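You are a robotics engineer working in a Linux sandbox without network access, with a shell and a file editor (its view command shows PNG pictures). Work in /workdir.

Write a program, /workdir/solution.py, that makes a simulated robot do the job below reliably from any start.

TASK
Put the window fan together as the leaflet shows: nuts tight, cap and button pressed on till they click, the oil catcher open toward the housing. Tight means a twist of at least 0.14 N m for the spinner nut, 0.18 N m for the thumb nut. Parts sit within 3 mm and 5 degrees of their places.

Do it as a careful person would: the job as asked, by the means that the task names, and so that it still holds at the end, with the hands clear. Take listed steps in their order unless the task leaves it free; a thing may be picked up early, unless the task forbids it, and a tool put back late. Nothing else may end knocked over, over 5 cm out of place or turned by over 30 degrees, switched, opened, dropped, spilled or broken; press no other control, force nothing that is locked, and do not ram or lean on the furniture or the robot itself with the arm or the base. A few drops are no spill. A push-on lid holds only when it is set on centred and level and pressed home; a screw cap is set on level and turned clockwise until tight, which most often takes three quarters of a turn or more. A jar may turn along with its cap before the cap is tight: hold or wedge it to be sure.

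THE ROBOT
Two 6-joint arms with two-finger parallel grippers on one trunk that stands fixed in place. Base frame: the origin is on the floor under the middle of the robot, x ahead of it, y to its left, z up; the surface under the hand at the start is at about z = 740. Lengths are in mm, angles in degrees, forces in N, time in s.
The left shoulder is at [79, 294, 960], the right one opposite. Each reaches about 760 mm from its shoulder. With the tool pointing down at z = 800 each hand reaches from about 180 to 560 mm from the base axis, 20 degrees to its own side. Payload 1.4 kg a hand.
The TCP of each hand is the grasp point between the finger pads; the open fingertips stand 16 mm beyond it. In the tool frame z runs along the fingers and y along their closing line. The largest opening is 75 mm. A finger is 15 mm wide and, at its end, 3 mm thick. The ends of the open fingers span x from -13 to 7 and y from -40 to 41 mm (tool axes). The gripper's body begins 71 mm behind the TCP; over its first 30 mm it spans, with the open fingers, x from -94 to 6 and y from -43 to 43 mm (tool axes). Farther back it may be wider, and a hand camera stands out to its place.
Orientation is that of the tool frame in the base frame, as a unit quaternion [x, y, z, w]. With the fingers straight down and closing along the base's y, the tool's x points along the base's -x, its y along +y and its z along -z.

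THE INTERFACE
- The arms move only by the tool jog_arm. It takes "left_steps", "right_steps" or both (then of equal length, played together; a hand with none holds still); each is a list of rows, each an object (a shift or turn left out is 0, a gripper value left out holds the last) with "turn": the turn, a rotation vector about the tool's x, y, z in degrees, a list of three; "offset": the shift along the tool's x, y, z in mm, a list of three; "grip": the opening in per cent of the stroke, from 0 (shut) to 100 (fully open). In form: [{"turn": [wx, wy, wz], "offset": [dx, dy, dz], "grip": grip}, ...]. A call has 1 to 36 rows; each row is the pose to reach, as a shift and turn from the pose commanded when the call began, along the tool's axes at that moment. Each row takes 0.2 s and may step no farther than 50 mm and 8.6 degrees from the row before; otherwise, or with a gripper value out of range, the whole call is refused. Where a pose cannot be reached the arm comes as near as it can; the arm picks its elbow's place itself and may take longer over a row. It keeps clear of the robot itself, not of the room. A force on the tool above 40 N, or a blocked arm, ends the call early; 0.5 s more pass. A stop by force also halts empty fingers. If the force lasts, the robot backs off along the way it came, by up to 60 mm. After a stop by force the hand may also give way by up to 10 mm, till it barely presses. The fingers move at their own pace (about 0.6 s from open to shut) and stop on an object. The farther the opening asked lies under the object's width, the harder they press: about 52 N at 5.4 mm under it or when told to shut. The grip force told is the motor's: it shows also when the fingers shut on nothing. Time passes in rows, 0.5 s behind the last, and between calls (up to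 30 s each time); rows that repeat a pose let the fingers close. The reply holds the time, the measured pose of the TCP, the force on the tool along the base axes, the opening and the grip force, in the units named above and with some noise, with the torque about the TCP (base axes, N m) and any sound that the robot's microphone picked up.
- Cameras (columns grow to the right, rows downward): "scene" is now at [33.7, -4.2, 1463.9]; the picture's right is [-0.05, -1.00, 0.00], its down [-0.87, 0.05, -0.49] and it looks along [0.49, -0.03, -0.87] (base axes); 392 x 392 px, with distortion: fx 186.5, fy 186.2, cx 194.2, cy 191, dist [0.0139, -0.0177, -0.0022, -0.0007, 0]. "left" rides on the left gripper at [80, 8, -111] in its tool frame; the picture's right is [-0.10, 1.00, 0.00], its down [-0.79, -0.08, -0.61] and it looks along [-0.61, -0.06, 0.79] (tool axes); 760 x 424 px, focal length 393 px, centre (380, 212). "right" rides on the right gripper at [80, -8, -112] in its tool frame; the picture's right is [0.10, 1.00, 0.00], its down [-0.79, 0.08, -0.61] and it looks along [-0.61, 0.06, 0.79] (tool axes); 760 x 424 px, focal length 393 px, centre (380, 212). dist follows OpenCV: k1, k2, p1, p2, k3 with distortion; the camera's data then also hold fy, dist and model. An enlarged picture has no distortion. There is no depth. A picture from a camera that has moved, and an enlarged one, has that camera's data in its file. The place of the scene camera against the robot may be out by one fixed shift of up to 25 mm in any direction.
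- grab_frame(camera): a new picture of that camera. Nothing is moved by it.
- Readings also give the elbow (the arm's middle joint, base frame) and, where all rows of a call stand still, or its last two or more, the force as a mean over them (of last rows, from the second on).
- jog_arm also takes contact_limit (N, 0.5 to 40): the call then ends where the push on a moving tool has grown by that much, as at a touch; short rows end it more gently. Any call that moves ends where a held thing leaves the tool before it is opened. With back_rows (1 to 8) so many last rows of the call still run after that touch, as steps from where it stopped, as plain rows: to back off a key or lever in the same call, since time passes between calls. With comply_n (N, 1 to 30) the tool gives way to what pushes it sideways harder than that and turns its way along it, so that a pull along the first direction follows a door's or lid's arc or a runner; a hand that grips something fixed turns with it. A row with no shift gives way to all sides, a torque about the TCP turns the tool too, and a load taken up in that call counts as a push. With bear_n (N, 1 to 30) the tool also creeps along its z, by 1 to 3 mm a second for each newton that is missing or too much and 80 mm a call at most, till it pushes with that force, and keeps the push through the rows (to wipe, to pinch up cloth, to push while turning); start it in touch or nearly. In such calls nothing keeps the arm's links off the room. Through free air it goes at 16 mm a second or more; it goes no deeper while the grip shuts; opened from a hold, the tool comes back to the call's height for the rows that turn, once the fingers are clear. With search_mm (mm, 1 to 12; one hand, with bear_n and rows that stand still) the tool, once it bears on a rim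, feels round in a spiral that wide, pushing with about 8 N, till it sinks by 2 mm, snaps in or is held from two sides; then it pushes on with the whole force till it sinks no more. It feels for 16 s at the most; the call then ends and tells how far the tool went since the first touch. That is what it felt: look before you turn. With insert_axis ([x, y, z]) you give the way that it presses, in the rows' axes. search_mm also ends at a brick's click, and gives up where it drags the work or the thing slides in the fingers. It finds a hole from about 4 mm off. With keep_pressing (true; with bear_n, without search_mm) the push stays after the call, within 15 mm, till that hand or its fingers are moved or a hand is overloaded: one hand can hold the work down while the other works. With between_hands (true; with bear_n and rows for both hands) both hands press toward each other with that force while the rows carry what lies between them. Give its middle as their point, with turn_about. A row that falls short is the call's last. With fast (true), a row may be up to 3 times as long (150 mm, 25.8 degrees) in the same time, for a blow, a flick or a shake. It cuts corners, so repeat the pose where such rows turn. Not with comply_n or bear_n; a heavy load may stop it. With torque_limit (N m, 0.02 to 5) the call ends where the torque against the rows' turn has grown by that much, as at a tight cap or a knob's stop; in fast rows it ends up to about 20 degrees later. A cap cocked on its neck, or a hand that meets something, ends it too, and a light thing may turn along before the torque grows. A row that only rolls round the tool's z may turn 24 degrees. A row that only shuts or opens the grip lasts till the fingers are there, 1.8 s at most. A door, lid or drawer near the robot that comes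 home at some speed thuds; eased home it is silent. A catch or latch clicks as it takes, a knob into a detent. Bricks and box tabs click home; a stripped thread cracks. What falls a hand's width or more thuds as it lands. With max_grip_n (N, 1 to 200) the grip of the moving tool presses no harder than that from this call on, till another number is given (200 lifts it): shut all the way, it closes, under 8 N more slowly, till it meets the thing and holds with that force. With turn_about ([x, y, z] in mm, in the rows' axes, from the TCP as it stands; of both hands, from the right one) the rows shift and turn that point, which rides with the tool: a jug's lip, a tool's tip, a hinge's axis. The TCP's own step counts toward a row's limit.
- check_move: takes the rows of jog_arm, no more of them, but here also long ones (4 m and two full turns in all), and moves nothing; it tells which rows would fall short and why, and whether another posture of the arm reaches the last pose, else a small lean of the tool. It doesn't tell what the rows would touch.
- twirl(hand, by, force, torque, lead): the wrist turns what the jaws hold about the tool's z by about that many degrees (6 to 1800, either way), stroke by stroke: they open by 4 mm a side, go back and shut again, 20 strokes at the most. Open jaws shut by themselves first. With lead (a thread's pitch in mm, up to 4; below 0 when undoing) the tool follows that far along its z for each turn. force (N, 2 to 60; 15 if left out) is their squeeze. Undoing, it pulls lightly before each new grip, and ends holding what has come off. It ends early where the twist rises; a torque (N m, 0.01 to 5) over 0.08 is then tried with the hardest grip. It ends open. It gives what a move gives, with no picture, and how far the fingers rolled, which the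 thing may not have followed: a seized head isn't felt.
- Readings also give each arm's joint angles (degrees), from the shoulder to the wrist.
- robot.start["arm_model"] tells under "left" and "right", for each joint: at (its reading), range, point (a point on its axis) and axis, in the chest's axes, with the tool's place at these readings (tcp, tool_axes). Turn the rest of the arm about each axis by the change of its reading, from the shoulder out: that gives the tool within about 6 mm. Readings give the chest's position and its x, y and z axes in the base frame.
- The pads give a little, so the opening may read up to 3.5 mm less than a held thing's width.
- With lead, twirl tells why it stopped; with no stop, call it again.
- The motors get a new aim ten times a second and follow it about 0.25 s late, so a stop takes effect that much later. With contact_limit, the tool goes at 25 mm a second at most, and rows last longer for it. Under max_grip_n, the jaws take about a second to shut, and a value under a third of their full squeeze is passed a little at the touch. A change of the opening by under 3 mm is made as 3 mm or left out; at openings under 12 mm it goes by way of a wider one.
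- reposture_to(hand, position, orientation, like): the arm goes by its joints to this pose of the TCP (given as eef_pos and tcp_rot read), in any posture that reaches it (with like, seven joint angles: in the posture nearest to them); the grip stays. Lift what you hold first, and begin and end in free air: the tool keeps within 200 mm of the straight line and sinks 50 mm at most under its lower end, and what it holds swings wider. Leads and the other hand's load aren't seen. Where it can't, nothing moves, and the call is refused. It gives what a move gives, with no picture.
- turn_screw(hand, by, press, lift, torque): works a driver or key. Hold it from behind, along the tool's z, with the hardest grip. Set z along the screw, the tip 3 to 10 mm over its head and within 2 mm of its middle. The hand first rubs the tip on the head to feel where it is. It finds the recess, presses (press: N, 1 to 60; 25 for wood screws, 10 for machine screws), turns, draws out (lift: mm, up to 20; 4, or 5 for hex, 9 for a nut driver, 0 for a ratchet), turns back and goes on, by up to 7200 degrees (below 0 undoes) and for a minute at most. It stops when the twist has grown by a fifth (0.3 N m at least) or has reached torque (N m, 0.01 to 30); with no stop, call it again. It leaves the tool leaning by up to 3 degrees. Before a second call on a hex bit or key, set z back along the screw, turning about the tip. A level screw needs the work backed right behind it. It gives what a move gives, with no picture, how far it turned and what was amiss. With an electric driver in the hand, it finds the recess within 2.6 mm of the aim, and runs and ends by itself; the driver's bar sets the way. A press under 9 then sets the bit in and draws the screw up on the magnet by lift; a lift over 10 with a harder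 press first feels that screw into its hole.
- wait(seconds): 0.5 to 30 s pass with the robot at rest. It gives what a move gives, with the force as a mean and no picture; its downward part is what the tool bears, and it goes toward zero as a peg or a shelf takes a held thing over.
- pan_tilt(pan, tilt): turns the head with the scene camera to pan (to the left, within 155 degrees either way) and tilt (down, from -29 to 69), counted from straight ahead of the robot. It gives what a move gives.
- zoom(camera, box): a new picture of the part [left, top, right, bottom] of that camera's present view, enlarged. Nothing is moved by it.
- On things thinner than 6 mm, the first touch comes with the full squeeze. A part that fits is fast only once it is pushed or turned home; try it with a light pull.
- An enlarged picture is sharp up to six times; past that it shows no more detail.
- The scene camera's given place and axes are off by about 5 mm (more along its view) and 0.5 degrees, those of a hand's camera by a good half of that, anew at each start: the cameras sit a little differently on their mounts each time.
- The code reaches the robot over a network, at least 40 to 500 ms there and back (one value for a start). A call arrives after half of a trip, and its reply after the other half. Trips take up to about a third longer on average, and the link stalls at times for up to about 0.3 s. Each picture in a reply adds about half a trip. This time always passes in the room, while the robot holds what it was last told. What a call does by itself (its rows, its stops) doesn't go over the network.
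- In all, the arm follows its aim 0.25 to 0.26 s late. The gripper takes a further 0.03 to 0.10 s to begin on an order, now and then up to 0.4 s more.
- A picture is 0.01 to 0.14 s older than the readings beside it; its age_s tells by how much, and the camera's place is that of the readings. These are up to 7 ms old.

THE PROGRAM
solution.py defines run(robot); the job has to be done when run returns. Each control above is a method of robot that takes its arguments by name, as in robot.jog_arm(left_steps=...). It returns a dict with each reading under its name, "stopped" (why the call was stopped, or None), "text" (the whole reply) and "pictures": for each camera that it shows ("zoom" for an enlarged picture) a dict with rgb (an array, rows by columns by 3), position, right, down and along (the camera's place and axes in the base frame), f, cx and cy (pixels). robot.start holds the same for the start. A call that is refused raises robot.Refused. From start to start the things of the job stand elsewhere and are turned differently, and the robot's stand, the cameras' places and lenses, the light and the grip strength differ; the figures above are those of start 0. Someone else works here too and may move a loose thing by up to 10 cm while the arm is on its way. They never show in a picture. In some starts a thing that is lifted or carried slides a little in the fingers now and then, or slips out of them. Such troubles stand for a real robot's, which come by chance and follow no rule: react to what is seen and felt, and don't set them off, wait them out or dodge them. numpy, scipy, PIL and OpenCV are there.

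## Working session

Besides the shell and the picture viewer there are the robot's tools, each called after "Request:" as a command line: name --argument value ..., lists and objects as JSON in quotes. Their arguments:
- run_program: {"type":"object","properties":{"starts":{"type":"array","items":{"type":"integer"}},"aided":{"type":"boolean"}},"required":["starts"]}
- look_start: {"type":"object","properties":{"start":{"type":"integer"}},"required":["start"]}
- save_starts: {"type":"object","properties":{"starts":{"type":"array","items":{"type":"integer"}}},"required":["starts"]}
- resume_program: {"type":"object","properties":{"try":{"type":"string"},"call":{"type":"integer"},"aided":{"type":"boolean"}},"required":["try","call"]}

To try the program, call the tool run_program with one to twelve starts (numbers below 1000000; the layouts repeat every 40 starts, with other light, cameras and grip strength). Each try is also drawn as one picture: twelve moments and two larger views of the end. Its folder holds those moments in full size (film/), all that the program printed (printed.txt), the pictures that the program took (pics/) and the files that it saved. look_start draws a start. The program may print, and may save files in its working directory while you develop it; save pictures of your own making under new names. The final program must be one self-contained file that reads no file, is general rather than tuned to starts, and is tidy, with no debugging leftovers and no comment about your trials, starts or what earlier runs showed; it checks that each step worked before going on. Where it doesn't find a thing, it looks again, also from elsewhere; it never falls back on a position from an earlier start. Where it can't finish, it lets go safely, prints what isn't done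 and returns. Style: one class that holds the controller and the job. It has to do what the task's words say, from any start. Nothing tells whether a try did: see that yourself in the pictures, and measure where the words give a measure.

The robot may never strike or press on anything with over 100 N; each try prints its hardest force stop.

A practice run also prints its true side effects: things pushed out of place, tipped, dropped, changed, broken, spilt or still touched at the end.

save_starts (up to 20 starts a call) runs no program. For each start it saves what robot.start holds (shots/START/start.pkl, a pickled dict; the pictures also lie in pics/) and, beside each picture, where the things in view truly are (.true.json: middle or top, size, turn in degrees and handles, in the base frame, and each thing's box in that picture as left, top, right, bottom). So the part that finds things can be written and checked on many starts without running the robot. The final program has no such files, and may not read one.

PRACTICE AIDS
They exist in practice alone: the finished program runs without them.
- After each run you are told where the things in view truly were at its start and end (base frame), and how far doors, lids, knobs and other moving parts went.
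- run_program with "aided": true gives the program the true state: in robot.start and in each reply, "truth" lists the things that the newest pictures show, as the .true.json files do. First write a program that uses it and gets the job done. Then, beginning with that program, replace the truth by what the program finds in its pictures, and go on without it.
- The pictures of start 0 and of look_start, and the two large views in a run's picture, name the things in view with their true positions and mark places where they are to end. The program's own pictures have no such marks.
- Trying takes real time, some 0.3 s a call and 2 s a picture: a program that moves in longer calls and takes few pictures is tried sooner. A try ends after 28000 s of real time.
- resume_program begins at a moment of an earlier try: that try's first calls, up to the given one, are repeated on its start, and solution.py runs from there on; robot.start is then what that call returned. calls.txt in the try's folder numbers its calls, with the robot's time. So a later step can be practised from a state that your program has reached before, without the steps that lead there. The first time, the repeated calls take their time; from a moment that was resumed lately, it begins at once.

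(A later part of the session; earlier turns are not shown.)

```bash
cd /workdir; cat src/e_arm.py src/i_job.py
```

```text
# ---------------------------------------------------------------- the controller and the job

PARKED = np.array([60.0, -12.0, 92.0, 82.0, 0.0, 0.0])
ON_TABLE = (30, 30, 0.01, 0.01, 0.01, 5)
NO_LOAD = np.zeros(6)
FULL_LEAD = FRICTION_LAG + BACKLASH
HOVER = 35
SEATED = 3.5
ATTEMPTS = 6
TIGHTER = 0.25
SIGHTING_NOISE = np.array([0.6, 0.6, 0.5, 0.1, 0.1, 0.12])


def require(condition, trouble):
    if not condition:
        raise RuntimeError(trouble)


def push(force, twist=0.0):
    """A load: a force (N) and a torque about the upright (N m)."""
    return np.r_[force, twist * UP]


class FanAssembly:
    """Finds the parts, calibrates the arms on the housing and puts the fan together."""

    def __init__(self, robot):
        self.robot = robot
        self.arms = [Record(hand=hand, errors=USUAL_ERRORS.copy(), sightings=[], links=np.zeros(6), lead=np.zeros(6),
                            bias=np.zeros(6), strain=np.zeros(6), aim_known=True, held=None, grasp=None) for hand in SIDE]
        self.clicks, self.fan_lost = 0, False
        self.read(robot.start)
        for arm in self.arms:
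            arm.aim, arm.planned, arm.first = arm.reading, arm.links, arm.links
        self.housing, self.parts, self.boards = fan_housing(), fan_parts(), []
        trunk = add_solid(new_shape(), np.concatenate([corners((-200, -430, 700), (x, 430, z)) for x, z in ((180, 870), (168, 888))]))
        self.fixtures = [Record(pose=np.eye(4), shape=add_solid(trunk, corners((-200, -60, 875), (60, 60, 1500))))]
        self.scene = self.overview = self.chart = None

    # ------------------------------------------------------------ talking to the robot

    def call(self, control, **arguments):
        reply = getattr(self.robot, control)(**arguments)
        self.read(reply)
        return reply

    def read(self, reply):
        self.clicks += bool(re.search(r"heard:.*(snap|click)", reply["text"]))
        for arm in self.arms:
            if arm.hand + "_eef_pos" in reply:
                arm.reading = pose(reply[arm.hand + "_eef_pos"], Rotation.from_quat(reply[arm.hand + "_tcp_rot"]).as_matrix())
                arm.joints = arm_joints(arm.hand, arm.reading)[0]
                arm.links = np.clip(arm.links, arm.joints - BACKLASH, arm.joints + BACKLASH)
                arm.opening, arm.posture = reply[arm.hand + "_grip_width"], list(reply[arm.hand + "_joint angles"])
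                arm.tool, arm.twist = self.tool_at(arm, arm.links), reply[arm.hand + "_wrist_torque"][2]
                if arm.held:
                    arm.held.pose = arm.tool @ arm.grasp

    # ------------------------------------------------------------ moving

    @staticmethod
    def tool_at(arm, links):
        return true_tool(arm.hand, links + sag(arm.hand, links), arm.errors)

    @staticmethod
    def reach(arm, tools):
        """The joint angles for true tool poses, sag aside, and how many degrees they keep from their limits."""
        joints, spare = arm_joints(arm.hand, inverse(base_error(arm.hand, arm.errors)) @ tools)
        joints = joints - arm.errors[:6]
        return joints, np.minimum(spare + 3, np.minimum(joints - JOINT_LOW, JOINT_HIGH - joints).min(-1))

    def links_for(self, arm, tool, elbow=28):
        """The links' angles for a tool pose or, with the elbow bent as much as asked, for the nearest one short of it."""
        joints = self.reach(arm, tool)[0]
        links = joints - sag(arm.hand, joints)
        links += max(0, elbow - links[2]) * np.array([0, -0.5, 1, -0.5, 0, 0])
        return np.clip(links, JOINT_LOW + 1 - arm.errors[:6].clip(max=0), JOINT_HIGH - 1 - arm.errors[:6].clip(0))

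    def rest(self, arm):
        """Has the arm aim at where it stands: after a stop, the pose that it was last told isn't known."""
        arm.aim, arm.planned = arm.reading, arm.links
        arm.lead, arm.bias, arm.strain = np.zeros((3, 6))
        try:
            self.call("reposture_to", hand=arm.hand, position=arm.aim[:3, 3].tolist(), like=arm.posture,
                      orientation=Rotation.from_matrix(arm.aim[:3, :3]).as_quat().tolist())
            arm.aim_known = True
        except self.robot.Refused:
            arm.aim_known = False

    def drive(self, arm, commands, opening=None, **options):
        """Commands one set of joint angles after another; tells whether they were played without a stop by twist."""
        poses, stride = [arm.aim], 2 if "fast" in options else 1
        for joints in commands:
            last, T = poses[-1], arm_frames(arm.hand, np.clip(joints, JOINT_LOW + (0, 0, 3, 0, 0, 0), JOINT_HIGH))[-1]
            step = to_six(inverse(last) @ T)
            count = 1 + int(max(np.linalg.norm(step[:3]) / 45, np.linalg.norm(step[3:]) / 6.5) / stride)
            poses += [between(last, T, (k + 1) / count) for k in range(count)]
        for batch in np.array_split(poses[1:], 1 + (len(poses) - 2) * stride // 24):
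            steps = [to_six(inverse(arm.aim) @ T) for T in batch]
            rows = [{"offset": step[:3].tolist(), "turn": step[3:].tolist()} for step in steps]
            if opening is not None:
                rows[0]["grip"] = float(np.clip(100 * opening / STROKE, 0, 100))
            reply = self.call("jog_arm", **{arm.hand + "_steps": rows}, **options)
            arm.aim = arm.aim @ from_six(steps[-1])
            if "robot's body" in reply["text"]:
                self.fixtures[0].pose = shift(6, 0, 4) @ self.fixtures[0].pose
            if reply["stopped"] or "out of reach" in reply["text"]:
                for each in self.arms:
                    self.rest(each)
                require("torque_limit" in options and reply["stopped"], "the arm was stopped on its way")
                return False
        if not arm.aim_known:
            self.rest(arm)
        return True

    @staticmethod
    def strains(arm, links):
        """Turns a load that the fingertips put on something into how far the joints' aims must run ahead."""
        frames = arm_frames(arm.hand, links + arm.errors[:6])
        return SERVO_GIVE[:, None] * jacobian(frames, carry(frames[-1], PAD_POINT))

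    def follow(self, arm, path, load=NO_LOAD, opening=None, **options):
        """Leads the links along a path, ahead of their friction, and ends up putting a load on what the tool touches."""
        strain, commands = self.strains(arm, path[-1]) @ (load + push(UP * (arm.held.weight if arm.held else 0))), []
        for links, part in zip(path, np.linspace(0, 1, len(path) + 1)[1:]):
            arm.lead = np.clip(arm.lead + 5 * (links - arm.planned), -FULL_LEAD, FULL_LEAD)
            arm.planned = links
            commands.append(links + arm.lead + arm.bias + arm.strain + part * (strain - arm.strain))
        moved = np.ptp([arm.links, *path], axis=0) > 0.8
        arm.links, arm.strain = np.where(moved, path[-1] - 30 * arm.lead, arm.links), strain
        return self.drive(arm, commands + commands[-1:], opening, **options)

    def move(self, arm, goal, load=NO_LOAD, pace=8.0, opening=None):
        """Takes the tool along a straight line, by `pace` mm a row."""
        start = self.tool_at(arm, arm.planned)
        step = to_six(inverse(start) @ goal)
        count = 2 + int(max(np.linalg.norm(step[:3]) / pace, np.linalg.norm(step[3:]) / 5.5))
        self.follow(arm, [self.links_for(arm, between(start, goal, (k + 1) / count)) for k in range(count)], load, opening)

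    def trim(self, arm):
        """Shifts the aims of the joints against what they fell short by, for the tool's further way down."""
        miss = arm.planned - arm.links
        idle = np.abs(self.links_for(arm, shift(z=-4) @ arm.tool) - arm.links) < np.abs(miss)
        turn_back = idle & (miss * arm.lead < 0) & (np.abs(miss) > 0.12)
        arm.lead = np.where(turn_back, np.sign(miss) * FULL_LEAD, arm.lead)
        arm.bias = (arm.bias + 0.6 * miss * ~turn_back).clip(-3, 3)

    def settle(self, arm, goal, across, upright, points=PAD_POINT):
        """Takes the tool to a pose in free air, till some points that ride on it are no farther off than so many mm."""
        for _ in range(5):
            miss = carry(arm.tool, points) - carry(goal, points)
            if np.linalg.norm(miss / (across, across, upright), axis=-1).max() < 1:
                return
            self.move(arm, goal, pace=5)
            self.trim(arm)
            D("  settle", (carry(arm.tool, PAD_POINT) - carry(goal, PAD_POINT)).round(1), arm.planned - arm.links, level=2)  #D
        require(np.linalg.norm(carry(arm.tool, PAD_POINT) - carry(goal, PAD_POINT)) < upright + 6, "the hand doesn't get to its place")

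    def grip(self, arm, opening, squeeze=200):
        self.drive(arm, [arm.planned + arm.lead + arm.bias + arm.strain] * 3, opening, max_grip_n=squeeze)

    def obstacles(self, *without):
        things = [self.housing, *self.boards, *self.parts, *self.fixtures]
        return [thing for thing in things if thing.pose is not None and not any(thing is other for other in without)]

    @staticmethod
    def balls(arm):
        if not arm.held:
            return gripper_balls(arm.opening)
        points = carry(arm.grasp, arm.held.body[::1 + len(arm.held.body) // 160 | 1])
        return np.r_[gripper_balls(arm.opening), np.c_[points, np.ones(len(points))]]

    def ways_up(self, arm, tool):
        """Ever higher ways off a tool pose, each as the links' angles at its corners; far out, they also draw the arm in."""
        inward = (arm_base(arm.hand) - tool[:3, 3]) * (1, 1, 0)
        pull = unit(inward) * np.clip(np.linalg.norm(inward) - 400, 0, 130)
        for offsets in ([], [30 * UP], [70 * UP], [40 * UP, 80 * UP + pull], [120 * UP], [70 * UP, 120 * UP + pull], [90 * UP, 180 * UP + pull]):
            yield [self.links_for(arm, pose(offset) @ tool, 31 if offset[2] < 75 else 45) for offset in offsets]

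    def route(self, arm, goal):
        """A path to a far pose that rises at either end as much as the things on the way ask for."""
        start, things, balls = self.tool_at(arm, arm.planned), self.obstacles(arm.held), self.balls(arm)
        gaps = clearance(np.array([start, goal]), balls, things, 30) - 3
        ups, downs, best = list(self.ways_up(arm, start)), list(self.ways_up(arm, goal)), (-np.inf, None)
        for up, down in sorted(itertools.product(range(len(ups)), repeat=2), key=sum):
            stops = [arm.planned, *ups[up], *downs[down][::-1], self.links_for(arm, goal)]
            path = np.concatenate([np.linspace(p, q, 2 + int(np.abs((q - p) / (2.5, 2.5, 3, 4, 4, 5)).max()))[1:]
                                   for p, q in zip(stops, stops[1:])])
            bend = sag(arm.hand, path.mean(0))
            tools = np.array([true_tool(arm.hand, links + bend, arm.errors) for links in path])
            apart = np.linalg.norm(tools[:, None, :2, 3] - (start[:2, 3], goal[:2, 3]), axis=2)
            spare = (clearance(tools, balls, things, 26) - (gaps + 0.3 * apart).min(1).clip(max=25)).min()
            if spare > best[0] + 1:
                best = spare, path
            if spare > -1:
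                break
        if best[0] < -2: D("TIGHT travel", best[0], gaps)  #D
        return best[1]

    def travel(self, arm, goal, opening=None):
        """Takes the tool to a far pose; the fingers move halfway, where they are clear of all things."""
        arm.bias, path = np.zeros(6), self.route(arm, goal)
        if opening is not None and abs(opening - arm.opening) > 3 and len(path) > 1:
            self.follow(arm, path[:len(path) // 2])
            path = path[len(path) // 2:]
        self.follow(arm, path, opening=opening)
        if path[:, 2].min() < 36:
            self.call("wait", seconds=1.5)  # a stretched arm sways

    def park(self, *arms):
        for arm in arms or self.arms:
            parked = PARKED * (SIDE[arm.hand], 1, 1, 1, 1, 1)
            if np.abs(arm.planned - parked).max() > 3:
                self.travel(arm, self.tool_at(arm, parked))

    def make_way(self, arm):
        self.park(*(other for other in self.arms if other is not arm))

    # ------------------------------------------------------------ the job

    def get_ready(self):
        """Finds everything, calibrates the arms and draws the housing within reach."""
        if self.scene is None:
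            self.call("pan_tilt", pan=0, tilt=60)
            picture = self.call("grab_frame", camera="scene")["pictures"]["scene"]
            self.scene = guess(None, given_pose(picture), (0.01, 0.01, 15, 0.6, 0.6, 0.01))
            self.park()
            for arm in self.arms:
                self.calibrate_mount(arm)
        self.survey()
        for arm in self.arms:
            self.calibrate_arm(arm, 5 - len(arm.sightings))
            require(len(arm.sightings) >= 4, "a hand's camera doesn't find the housing")
        self.draw_housing()
        for arm in self.arms[::-1]:
            self.calibrate_arm(arm, 8 - len(arm.sightings))
        return True

    def advance(self, part):
        """Takes a part one step nearer to being fitted; tells whether it is."""
        if self.fan_lost:
            self.survey()
            self.fan_lost = False
            if not self.parts[0].placed:
                self.draw_housing()
        if not part.placed:
            if part.pose is None:
                self.survey()
                require(part.pose is not None, "it isn't to be seen")
            if self.bring_in_reach(part):
                return False
            plan = self.pick(part)
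            arm, self.clicks = plan.arm, 0
            if not plan.seated:
                self.put_down(arm, plan.end)
                return False
            self.watch_housing()
            self.set_on(arm, plan.end)
            self.check_seat(arm, part, part.engage if part.fastening else SEATED)
            part.placed = True
        if part.fastening and not (part.fastening == "click" and self.clicks):
            self.check_seat(self.press_home(part) if part.fastening == "click" else self.screw_home(part), part, SEATED)
        part.pose = self.housing.pose @ part.seat
        return True

    def back_off(self):
        """Puts back what a hand still holds and frees both hands."""
        for arm in self.arms:
            part = arm.held
            with contextlib.suppress(RuntimeError):
                if part and self.holds(arm):
                    self.move(arm, shift(z=20 + part.engage * (arm.tool[2, 3] > arm.taken_at[2, 3] + 5)) @ arm.tool, pace=5)
                    self.put_down(arm, arm.taken_at)
            if arm.held:
                arm.held = None
                self.forget(part)
            with contextlib.suppress(RuntimeError):
                if arm.tool[2, 3] < TABLE + 170:
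                    self.grip(arm, arm.opening + 9)
                    self.move(arm, shift(z=50) @ arm.tool)

    def persist(self, step, *arguments):
        """Repeats a step till it tells that it is done, backing off after each trouble."""
        troubles = ["it takes too many moves"]
        for _ in range(2 * ATTEMPTS):
            try:
                if step(*arguments):
                    return
            except RuntimeError as trouble:
                troubles.append(str(trouble))
                D("TROUBLE", trouble)  #D
                self.back_off()
                if len(troubles) > ATTEMPTS:
                    break
        raise RuntimeError(troubles[-1])

    def assemble(self):
        try:
            self.persist(self.get_ready)
            for part in self.parts:
                self.persist(self.advance, part)
                part.done = True
                D("DONE", part.name, TRUEZ(part), "t", G.t)  #D
            print("The fan is put together.")
            self.persist(self.put_boards_back)
        except RuntimeError as trouble:
            print(f"Not done: {', '.join(part.name for part in self.parts if not part.done)}. With the first of these, {trouble}.")
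        for arm in self.arms * 2:
            with contextlib.suppress(RuntimeError):
                self.park(arm)


def run(robot):
    FanAssembly(robot).assemble()
```

```bash
cd /workdir; cat src/h_work.py
```

```text
    # ------------------------------------------------------------ bringing things within reach

    def shove(self, arm, way, length, force):
        """Moves the tool against a drag, which it takes to be `force` at first; gives how far it got."""
        start, done, load = self.tool_at(arm, arm.planned), 0.0, push(force * way)
        with contextlib.suppress(RuntimeError):
            for _ in range(int(length / 10) + 6):
                self.move(arm, pose(way * min(done + 20, length)) @ start, load, 5)
                done = way @ (carry(arm.tool, PAD_POINT) - carry(start, PAD_POINT))
                D("  shove", done, load[:3], arm.links - arm.planned, G.r[arm.hand + "_contact_force"], level=2)  #D
                if done > length - 3:
                    break
                lags = self.strains(arm, arm.links)[:, :2] / FRICTION_LAG[:, None]
                load[:2] += 0.8 * np.linalg.lstsq(lags, (arm.planned - arm.links) / FRICTION_LAG, rcond=None)[0]
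                load[:2] *= 20 / max(20, np.linalg.norm(load[:2]))
        self.move(arm, pose(way * done) @ start)
        return done

    def easiest(self, tools, move, opening):
        """Of some tool poses that are to be shifted by `move`: the cost, the arm and the pose of the easiest."""
        costs = np.array([self.awkwardness(arm, tools, opening, self.obstacles(), 40)
                          + 0.3 * self.awkwardness(arm, pose(move + 30 * unit(move)) @ tools, opening, self.fixtures, 40)
                          for arm in self.arms])
        arm, tool = np.unravel_index(costs.argmin(), costs.shape)
        return costs.min(), self.arms[arm], tools[tool]

    def draw_housing(self):
        """Draws the housing to where all its seats are in reach, by its shaft or the near wall of its bore."""
        for _ in range(4):
            middle = self.housing.pose[:3, 3]
            move = np.array([410 + 60 * self.housing.pose[0, 1], self.fixtures[1].pose[1, 3], middle[2]]) - middle
            if np.abs(move / (14, 30, 1)).max() < 1:
                return
            way = unit(move)
            holds = np.array([pose(middle + way * out + UP * height) @ tool_down(yaw, tilt)
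                              for yaw, tilt in grid(range(-30, 31, 10), range(0, 55, 5))
                              for out, height in ((0, 66), *((out, 40) for out in (35, 45, 55) if way[0] < -0.8))])
            for length in np.linalg.norm(move) * np.array([1, 0.7, 0.4]):
                cost, arm, hold = self.easiest(holds, way * length, 22)
                if np.isfinite(cost):
                    break
            require(np.isfinite(cost), "the housing is out of reach")
            slack = free_run(hold, way, self.housing)
            D("hook", arm.hand, cost, self.reach(arm, hold)[0].round(), slack, length)  #D
            self.make_way(arm)
            self.travel(arm, shift(z=40) @ hold, 22)
            require(self.sees_housing(arm), "the housing isn't where it was")
            self.move(arm, hold)
            self.grip(arm, SHUT)
            self.move(arm, pose(way * slack) @ hold, pace=4)
            moved = pose(way * self.shove(arm, way, length, 8.0))
            self.set_housing(moved @ self.housing.pose)
            self.move(arm, moved @ hold)
            self.grip(arm, 22)
            self.move(arm, shift(z=50) @ moved @ hold)
            self.park()
            self.watch_housing(40)
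            self.survey()

    def push_board(self, board, badness):
        """Pushes a board by its edge with the shut fingers, in the way that leaves it in the least bad pose."""
        rim = np.array([(*point[:2], 8, 0) for point, _, length, _ in board_pushes() if length == 20])
        tips = np.array([tool_down(yaw, tilt) @ pose(-PAD_POINT) for yaw, tilt in grid(range(-120, 121, 15), range(0, 50, 10))])
        for point, way, length, move in sorted(board_pushes(), key=lambda p: badness(board.pose @ p[3]) + 0.05 * p[2]):
            out = board.pose[:3, np.abs(point[:2] / BOARD_HALF).argmax()]
            point, way = carry(board.pose, point), board.pose[:3, :3] @ way
            if clearance((board.pose @ move)[None], rim, [self.housing, *self.fixtures]) > 4:
                cost, arm, tool = self.easiest(pose(point - 22 * way + 9.5 * UP) @ tips[np.abs(tips[:, :3, 1] @ out) > 0.85], way * length, SHUT)
                if cost < 8:
                    break
        else:
            raise RuntimeError("the board can't be pushed")
        D("push", arm.hand, point, way, length, cost, self.reach(arm, tool)[0].round(), to_six(move)[[0, 1, 5]])  #D
        self.make_way(arm)
        self.travel(arm, shift(z=30) @ tool, SHUT)
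        self.settle(arm, tool, 4, 1.5)
        self.move(arm, pose(way * free_run(tool, way, board)) @ tool, pace=4)
        done = self.shove(arm, way, length, 2.0)
        board.pose = between(board.pose, board.pose @ move, done / length)
        self.move(arm, pose(way * done + 3 * UP) @ tool)
        self.move(arm, shift(z=40) @ arm.tool)
        self.park()
        board.pose = self.seek_flat(board, 175, 45)[1].pose
        D("board", to_six(inverse(board.home) @ board.pose)[[0, 1, 5]])  #D

    @staticmethod
    def astray(board, T):
        """How far a board is out of place, as a share of what is allowed."""
        move = to_six(inverse(board.home) @ T)
        return max(np.linalg.norm(move[:2]) / 50, abs(move[5]) / 30)

    def bring_in_reach(self, part):
        """Pushes a board nearer if a part lies too far out on it; tells whether it did."""
        base = min(map(arm_base, SIDE), key=lambda base: np.linalg.norm(base - part.pose[:3, 3]))
        distance = np.linalg.norm((part.pose[:3, 3] - base)[:2])
        for board in self.boards:
            place = carry(inverse(board.pose), part.pose[:3, 3])
            if distance > 620 and (np.abs(place[:2]) < BOARD_HALF + 10).all() and self.station(part, part.pose).cost.min() > 5.5:
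                steps = (step for step in range(10, 70, 10)
                         if self.station(part, pose(step * unit((base - part.pose[:3, 3]) * (1, 1, 0))) @ part.pose).cost.min() < 4.6)
                wanted = distance - next(steps, 60)
                self.push_board(board, lambda T: max(np.linalg.norm((carry(T, place) - base)[:2]), wanted)
                                + 8 * self.astray(board, T) ** 4)
                self.survey()
                return True
        return False

    def put_boards_back(self):
        """Pushes a board back that is too far from its place; tells whether none was."""
        for board in self.boards:
            if self.astray(board, board.pose) > 0.88:
                self.push_board(board, lambda T: max(self.astray(board, T), 0.5))
                return False
        return True

    # ------------------------------------------------------------ handling

    def approach(self, part):
        """Brings a hand over a part and looks, till what it sees suits its plan; gives that plan."""
        for _ in range(4):
            plan = self.plan(part)
            arm, tool = plan.arm, part.pose @ plan.grasp
            self.make_way(arm)
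            self.travel(arm, pose(HOVER * way_off(tool)) @ tool, part.width + 14)
            self.trim(arm)
            self.inspect(arm, part)
            change = to_six(inverse(tool) @ part.pose @ plan.grasp)
            room = clearance((part.pose @ plan.grasp)[None], gripper_balls(part.width + 12), self.obstacles(part))
            if np.linalg.norm(change[:3]) < 15 and np.linalg.norm(change[3:]) < 8 and room > -1:
                return plan
        raise RuntimeError("it isn't clear how it lies")

    def pick(self, part):
        """Takes a part up; gives the plan for carrying it."""
        plan = self.approach(part)
        arm, tool = plan.arm, part.pose @ plan.grasp
        self.settle(arm, pose(16 * way_off(tool)) @ tool, 2.5, 6)
        self.settle(arm, tool, 2.2, 1.8)
        self.grip(arm, 0)
        D(" gripped", arm.opening, to_six(inverse(tool) @ arm.tool).round(1))  #D
        arm.held, arm.taken_at, arm.grasp = part, tool, inverse(tool) @ pose(tool[:3, 3] - arm.tool[:3, 3]) @ part.pose
        arm.grasp[1, 3] = inverse(plan.grasp)[1, 3]
        require(self.holds(arm), "the fingers missed it")
        for force in (0, 2, 4):
            self.move(arm, shift(z=25) @ tool, push(force * UP), 5)
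            if self.height(arm, tool) < 10:
                D("  LIFT", force, self.height(arm, tool))  #D
                self.jiggle(arm, 1.5)
            if self.height(arm, tool) >= 10:
                require(self.holds(arm), "it slipped out of the fingers")
                self.measure_grasp(arm)
                return plan
        raise RuntimeError("it doesn't come up")

    @staticmethod
    def holds(arm):
        return max(arm.held.width - 5, 0.6) < arm.opening < arm.held.width + 3

    def let_go(self, arm, rise=35):
        """Opens the fingers a little and draws them off upward."""
        part, tool = arm.held, arm.tool
        arm.lead, arm.bias = np.zeros((2, 6))
        arm.planned = arm.links
        self.follow(arm, [arm.links])
        arm.held = None
        self.grip(arm, part.width + 9)
        self.move(arm, pose(rise * way_off(tool)) @ tool, pace=6)

    def put_down(self, arm, tool):
        self.travel(arm, shift(z=20) @ tool)
        self.move(arm, shift(z=-3) @ tool, pace=4)
        self.let_go(arm)

    @staticmethod
    def height(arm, goal):
        return (carry(arm.tool, PAD_POINT) - carry(goal, PAD_POINT))[2]

    def jiggle(self, arm, force):
        """Tugs what the tool holds to and fro, one way after another."""
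        aim, strains = arm.planned + arm.bias + arm.strain, self.strains(arm, arm.links)
        twist = 0.07 * force * (arm.held.turns < 5)
        tugs = [push(force * turn(z=a)[:3, 0], twist * way) for a, way in zip((0, 180, 300, 120, 240, 60), (1, -1, -1, 1, 1, -1))]
        self.drive(arm, [aim + strains @ tug for tug in (*tugs, NO_LOAD) for _ in range(2)])

    def lower(self, arm, goal, floor):
        """Lowers a held part till it is `floor` mm over its seat, jiggling it where it catches; tells whether it got there."""
        mouth, clicks, forces = arm.held.engage, self.clicks, [1.2, 2.0, 3.0, 3.5, 4.0, 4.5]
        aim = height = self.height(arm, goal)
        while height > floor and self.clicks == clicks:
            aim = max(aim - (5 if height > mouth - 3 else 12), min(floor - 3, aim - 2))
            self.move(arm, shift(z=aim) @ goal, pace=3)
            before, height = height, self.height(arm, goal)
            D("  lower", aim, height, to_six(inverse(goal @ arm.grasp) @ arm.held.pose).round(1), TRUEZ(arm.held))  #D
            while height > max(floor, aim + 5, before - 1):
                if not arm.held.fastening and height < floor + 3.5 and len(forces) < 6:
                    return True
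                if not self.holds(arm) or len(forces) < (6 if height > mouth - 2.5 else 1):
                    return False
                aim = height - 5.5
                self.move(arm, shift(z=aim) @ goal)
                self.jiggle(arm, forces.pop(0))
                before, height = height, self.height(arm, goal)
                D("  jiggle", height, to_six(inverse(goal @ arm.grasp) @ arm.held.pose).round(1), TRUEZ(arm.held))  #D
        return True

    def aim_at_seat(self, arm, goal):
        """Looks at the held part and the fan; gives the tool's pose for the part at home."""
        part = arm.held
        require(self.holds(arm), "it slipped out of the fingers")
        held, seat = self.sight_fan(arm, part, self.held_guess(arm))
        self.fan_lost = seat is None
        require(not self.fan_lost, "the fan isn't where it was")
        if held.match > 0.55:
            part.pose, arm.grasp = held.pose, inverse(arm.tool) @ held.pose
        else:
            require(self.measure_grasp(arm), "it has shifted in the fingers")
        return like(part, seat, goal @ arm.grasp) @ inverse(arm.grasp)

    def set_on(self, arm, tool):
        """Sets the held part on its seat or, if it is to be fastened, as far on as it goes freely."""
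        part = arm.held
        mouth = np.c_[STUDS, (37, 37)] if part.turns == 2 else corners((-25, -25, 0), (25, 25, 26)) if part.turns == 4 else np.zeros((1, 3))
        goal = like(part, self.housing.pose @ part.seat, tool @ arm.grasp) @ inverse(arm.grasp)
        self.travel(arm, shift(z=part.engage + 20) @ goal)
        self.trim(arm)
        goal = self.aim_at_seat(arm, goal)
        for offset in np.r_[np.zeros((2, 3)), circle(2, 0, 5)]:
            self.settle(arm, shift(z=part.engage + 9) @ goal, 2.5, 5, carry(arm.grasp, mouth))
            goal = pose(offset) @ self.aim_at_seat(arm, goal)
            self.settle(arm, shift(z=part.engage + 3) @ goal, 1.0, 2.5, carry(arm.grasp, mouth))
            room = clearance(shifts(on_axis(*range(8))) @ goal, gripper_balls(part.width), self.obstacles(part))
            if self.lower(arm, goal, part.engage - 3 if part.fastening else 1.2 + np.argmax(room > 0)):
                if part.fastening == "click":
                    self.press(arm, (8, 16))
                elif part.fastening:
                    self.move(arm, goal, pace=3)
                    self.jiggle(arm, 1.2)
                    D("  nut on", self.height(arm, goal), TRUEZ(part))  #D
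                self.let_go(arm, 25)
                return
        raise RuntimeError("it doesn't go on")

    def sight_seated(self, arm, part):
        """Looks at a part on the fan; gives how high it sits over its seat (infinite if it isn't on it), and that seat."""
        found, seat = self.sight_fan(arm, part, guess(part.shape, part.pose, (2, 2, 4, 2, 2, 2), pose(carry(part.pose, part.middle))))
        if seat is None or found.match < 0.5:
            return np.inf, None
        off = carry(found.pose, part.middle) - carry(seat, part.middle)
        part.pose = self.housing.pose @ part.seat @ inverse(seat) @ found.pose
        if part.turns > 4 and not part.band:
            sight = unit(found.pose[:3, 3] - (arm.tool @ true_mount(arm.hand, arm.errors))[:3, 3])
            off -= sight * (off[:2] @ sight[:2]) / (sight[:2] @ sight[:2] + 0.2)
        turned = np.linalg.norm(to_six(inverse(like(part, seat, found.pose)) @ found.pose)[3:])
        D(" gap", off.round(1), turned, TRUEZ(part))  #D
        return off[2] if np.linalg.norm(off[:2]) < 4 and turned < 6 else np.inf, seat

    def check_seat(self, arm, part, allowed):
        """Sees that a part sits no more than `allowed` mm over its seat, if need be from other sides; gives gap and seat."""
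        tool, seen = arm.tool, False
        for swerve in (0, 35, -35):
            look = shift(z=10) @ about(part.pose[:3, 3], turn(z=swerve)) @ tool
            if swerve:
                if not np.isfinite(self.awkwardness(arm, look[None], arm.opening, self.obstacles(), 0)):
                    continue
                self.travel(arm, look)
            gap, seat = self.sight_seated(arm, part)
            if gap < allowed:
                return gap, seat
            seen |= seat is not None
        if not seen:
            part.placed, self.fan_lost = False, True
            self.forget(part)
        raise RuntimeError("it doesn't sit on its seat")

    # ------------------------------------------------------------ fastening

    def press(self, arm, forces):
        """Bears down where the tool stands, ever harder, till something clicks."""
        tool = arm.tool
        for force in forces:
            if not self.clicks:
                self.follow(arm, [self.links_for(arm, shift(z=self.height(arm, tool) - 2) @ tool)] * 4, push(-force * UP))
                D("  press", force, to_six(inverse(tool) @ arm.tool).round(1), G.r[arm.hand + "_contact_force"])  #D

    def press_home(self, part):
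        """Presses on a part with the shut fingers till it clicks."""
        top = carry(part.pose, 2 * part.middle)
        tools = np.array([pose(top + 8 * UP) @ tool_down(yaw, tilt) @ shift(-1, 0, -16)
                          for yaw, tilt in grid(range(-180, 180, 20), range(0, 35, 5))])
        cost, arm, tool = self.easiest(tools, -UP, SHUT)
        require(np.isfinite(cost), "no hand can press it")
        self.make_way(arm)
        self.travel(arm, shift(z=15) @ tool, SHUT)
        self.settle(arm, tool, 1.5, 4)
        self.move(arm, shift(z=-12) @ tool, pace=3)
        self.press(arm, (12, 18, 23, 27, 31))
        self.move(arm, shift(z=-8) @ tool)
        self.move(arm, shift(z=15) @ tool)
        self.grip(arm, part.width + 14)
        require(self.clicks, "it doesn't click")
        return arm

    def twist(self, arm, axis):
        """The clockwise torque on a nut: the lesser of what the wrist tells and of what the joints' trailing shows."""
        rates = self.links_for(arm, about(axis, turn(z=-1)) @ arm.tool) - self.links_for(arm, arm.tool)
        return min((arm.planned - arm.links) / SERVO_GIVE @ rates, arm.twist)

    def screw_home(self, part):
        """Spins a nut down with a light grip, stroke by stroke, and tightens it with a firm one."""
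        arm, stroke = self.stroke_for(part)
        axis, middle, turned = (self.housing.pose @ part.seat)[:3, 3], len(stroke) // 2 - 1, 0
        D("stroke", arm.hand, len(stroke), angle(stroke[0][:3, 2], -UP))  #D
        self.make_way(arm)
        self.travel(arm, shift(z=28) @ stroke[middle], part.width + 12)
        gap, seat = self.check_seat(arm, part, part.engage)
        stroke, axis, gap, at = pose(seat[:3, 3] - axis) @ stroke, seat[:3, 3], np.clip(gap, 0, 7), middle
        for _ in range(1 + 400 // len(stroke)):
            rise = shift(z=max(gap - turned / 320, 0))
            self.regrip(arm, part, rise @ stroke[at::-1], 15)
            at, snug = 0, False
            for batch in np.array_split(range(1, len(stroke)), 1 + len(stroke) // 13):
                free = self.follow(arm, [self.links_for(arm, shift(z=-0.7) @ rise @ stroke[k]) for k in batch], fast=True, torque_limit=0.2)
                at = np.argmin([angle(T[:3, 0], arm.tool[:3, 0]) for T in stroke])
                D("  spin", turned + 10 * at, free, self.twist(arm, axis), G.r[arm.hand + "_wrist_torque"][2], self.height(arm, stroke[at]), TRUEZ(part), level=2)  #D
                snug = not free or self.twist(arm, axis) > 0.17
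                if snug:
                    break
            turned += 10 * at
            if snug:
                self.regrip(arm, part, rise @ stroke[np.linspace(at, middle, abs(at - middle) + 1, dtype=int)], 200)
                start, at = arm.tool, middle + 2
                for degrees in range(2, 22, 2):
                    self.move(arm, about(axis, turn(z=-degrees)) @ start)
                    D("  tighten", degrees, self.twist(arm, axis), G.r[arm.hand + "_wrist_torque"][2], TRUEZ(part))  #D
                    if degrees > 4 and self.twist(arm, axis) > part.fastening + TIGHTER:
                        arm.held, arm.grasp = part, inverse(arm.tool) @ self.housing.pose @ part.seat
                        self.let_go(arm, 25)
                        return arm
        raise RuntimeError("it doesn't get tight")

    def regrip(self, arm, part, tools, squeeze):
        """Lets go of a nut, goes round it by some poses and takes it again."""
        self.grip(arm, part.width + 10)
        if abs(self.height(arm, tools[0])) > 3:
            self.move(arm, tools[0])
        self.follow(arm, [self.links_for(arm, T) for T in tools], fast=True)
        self.trim(arm)
        self.settle(arm, tools[-1], 3.5, 3)
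        self.grip(arm, 0, squeeze)
        require(abs(arm.opening - part.width) < 4, "the fingers missed it")
```

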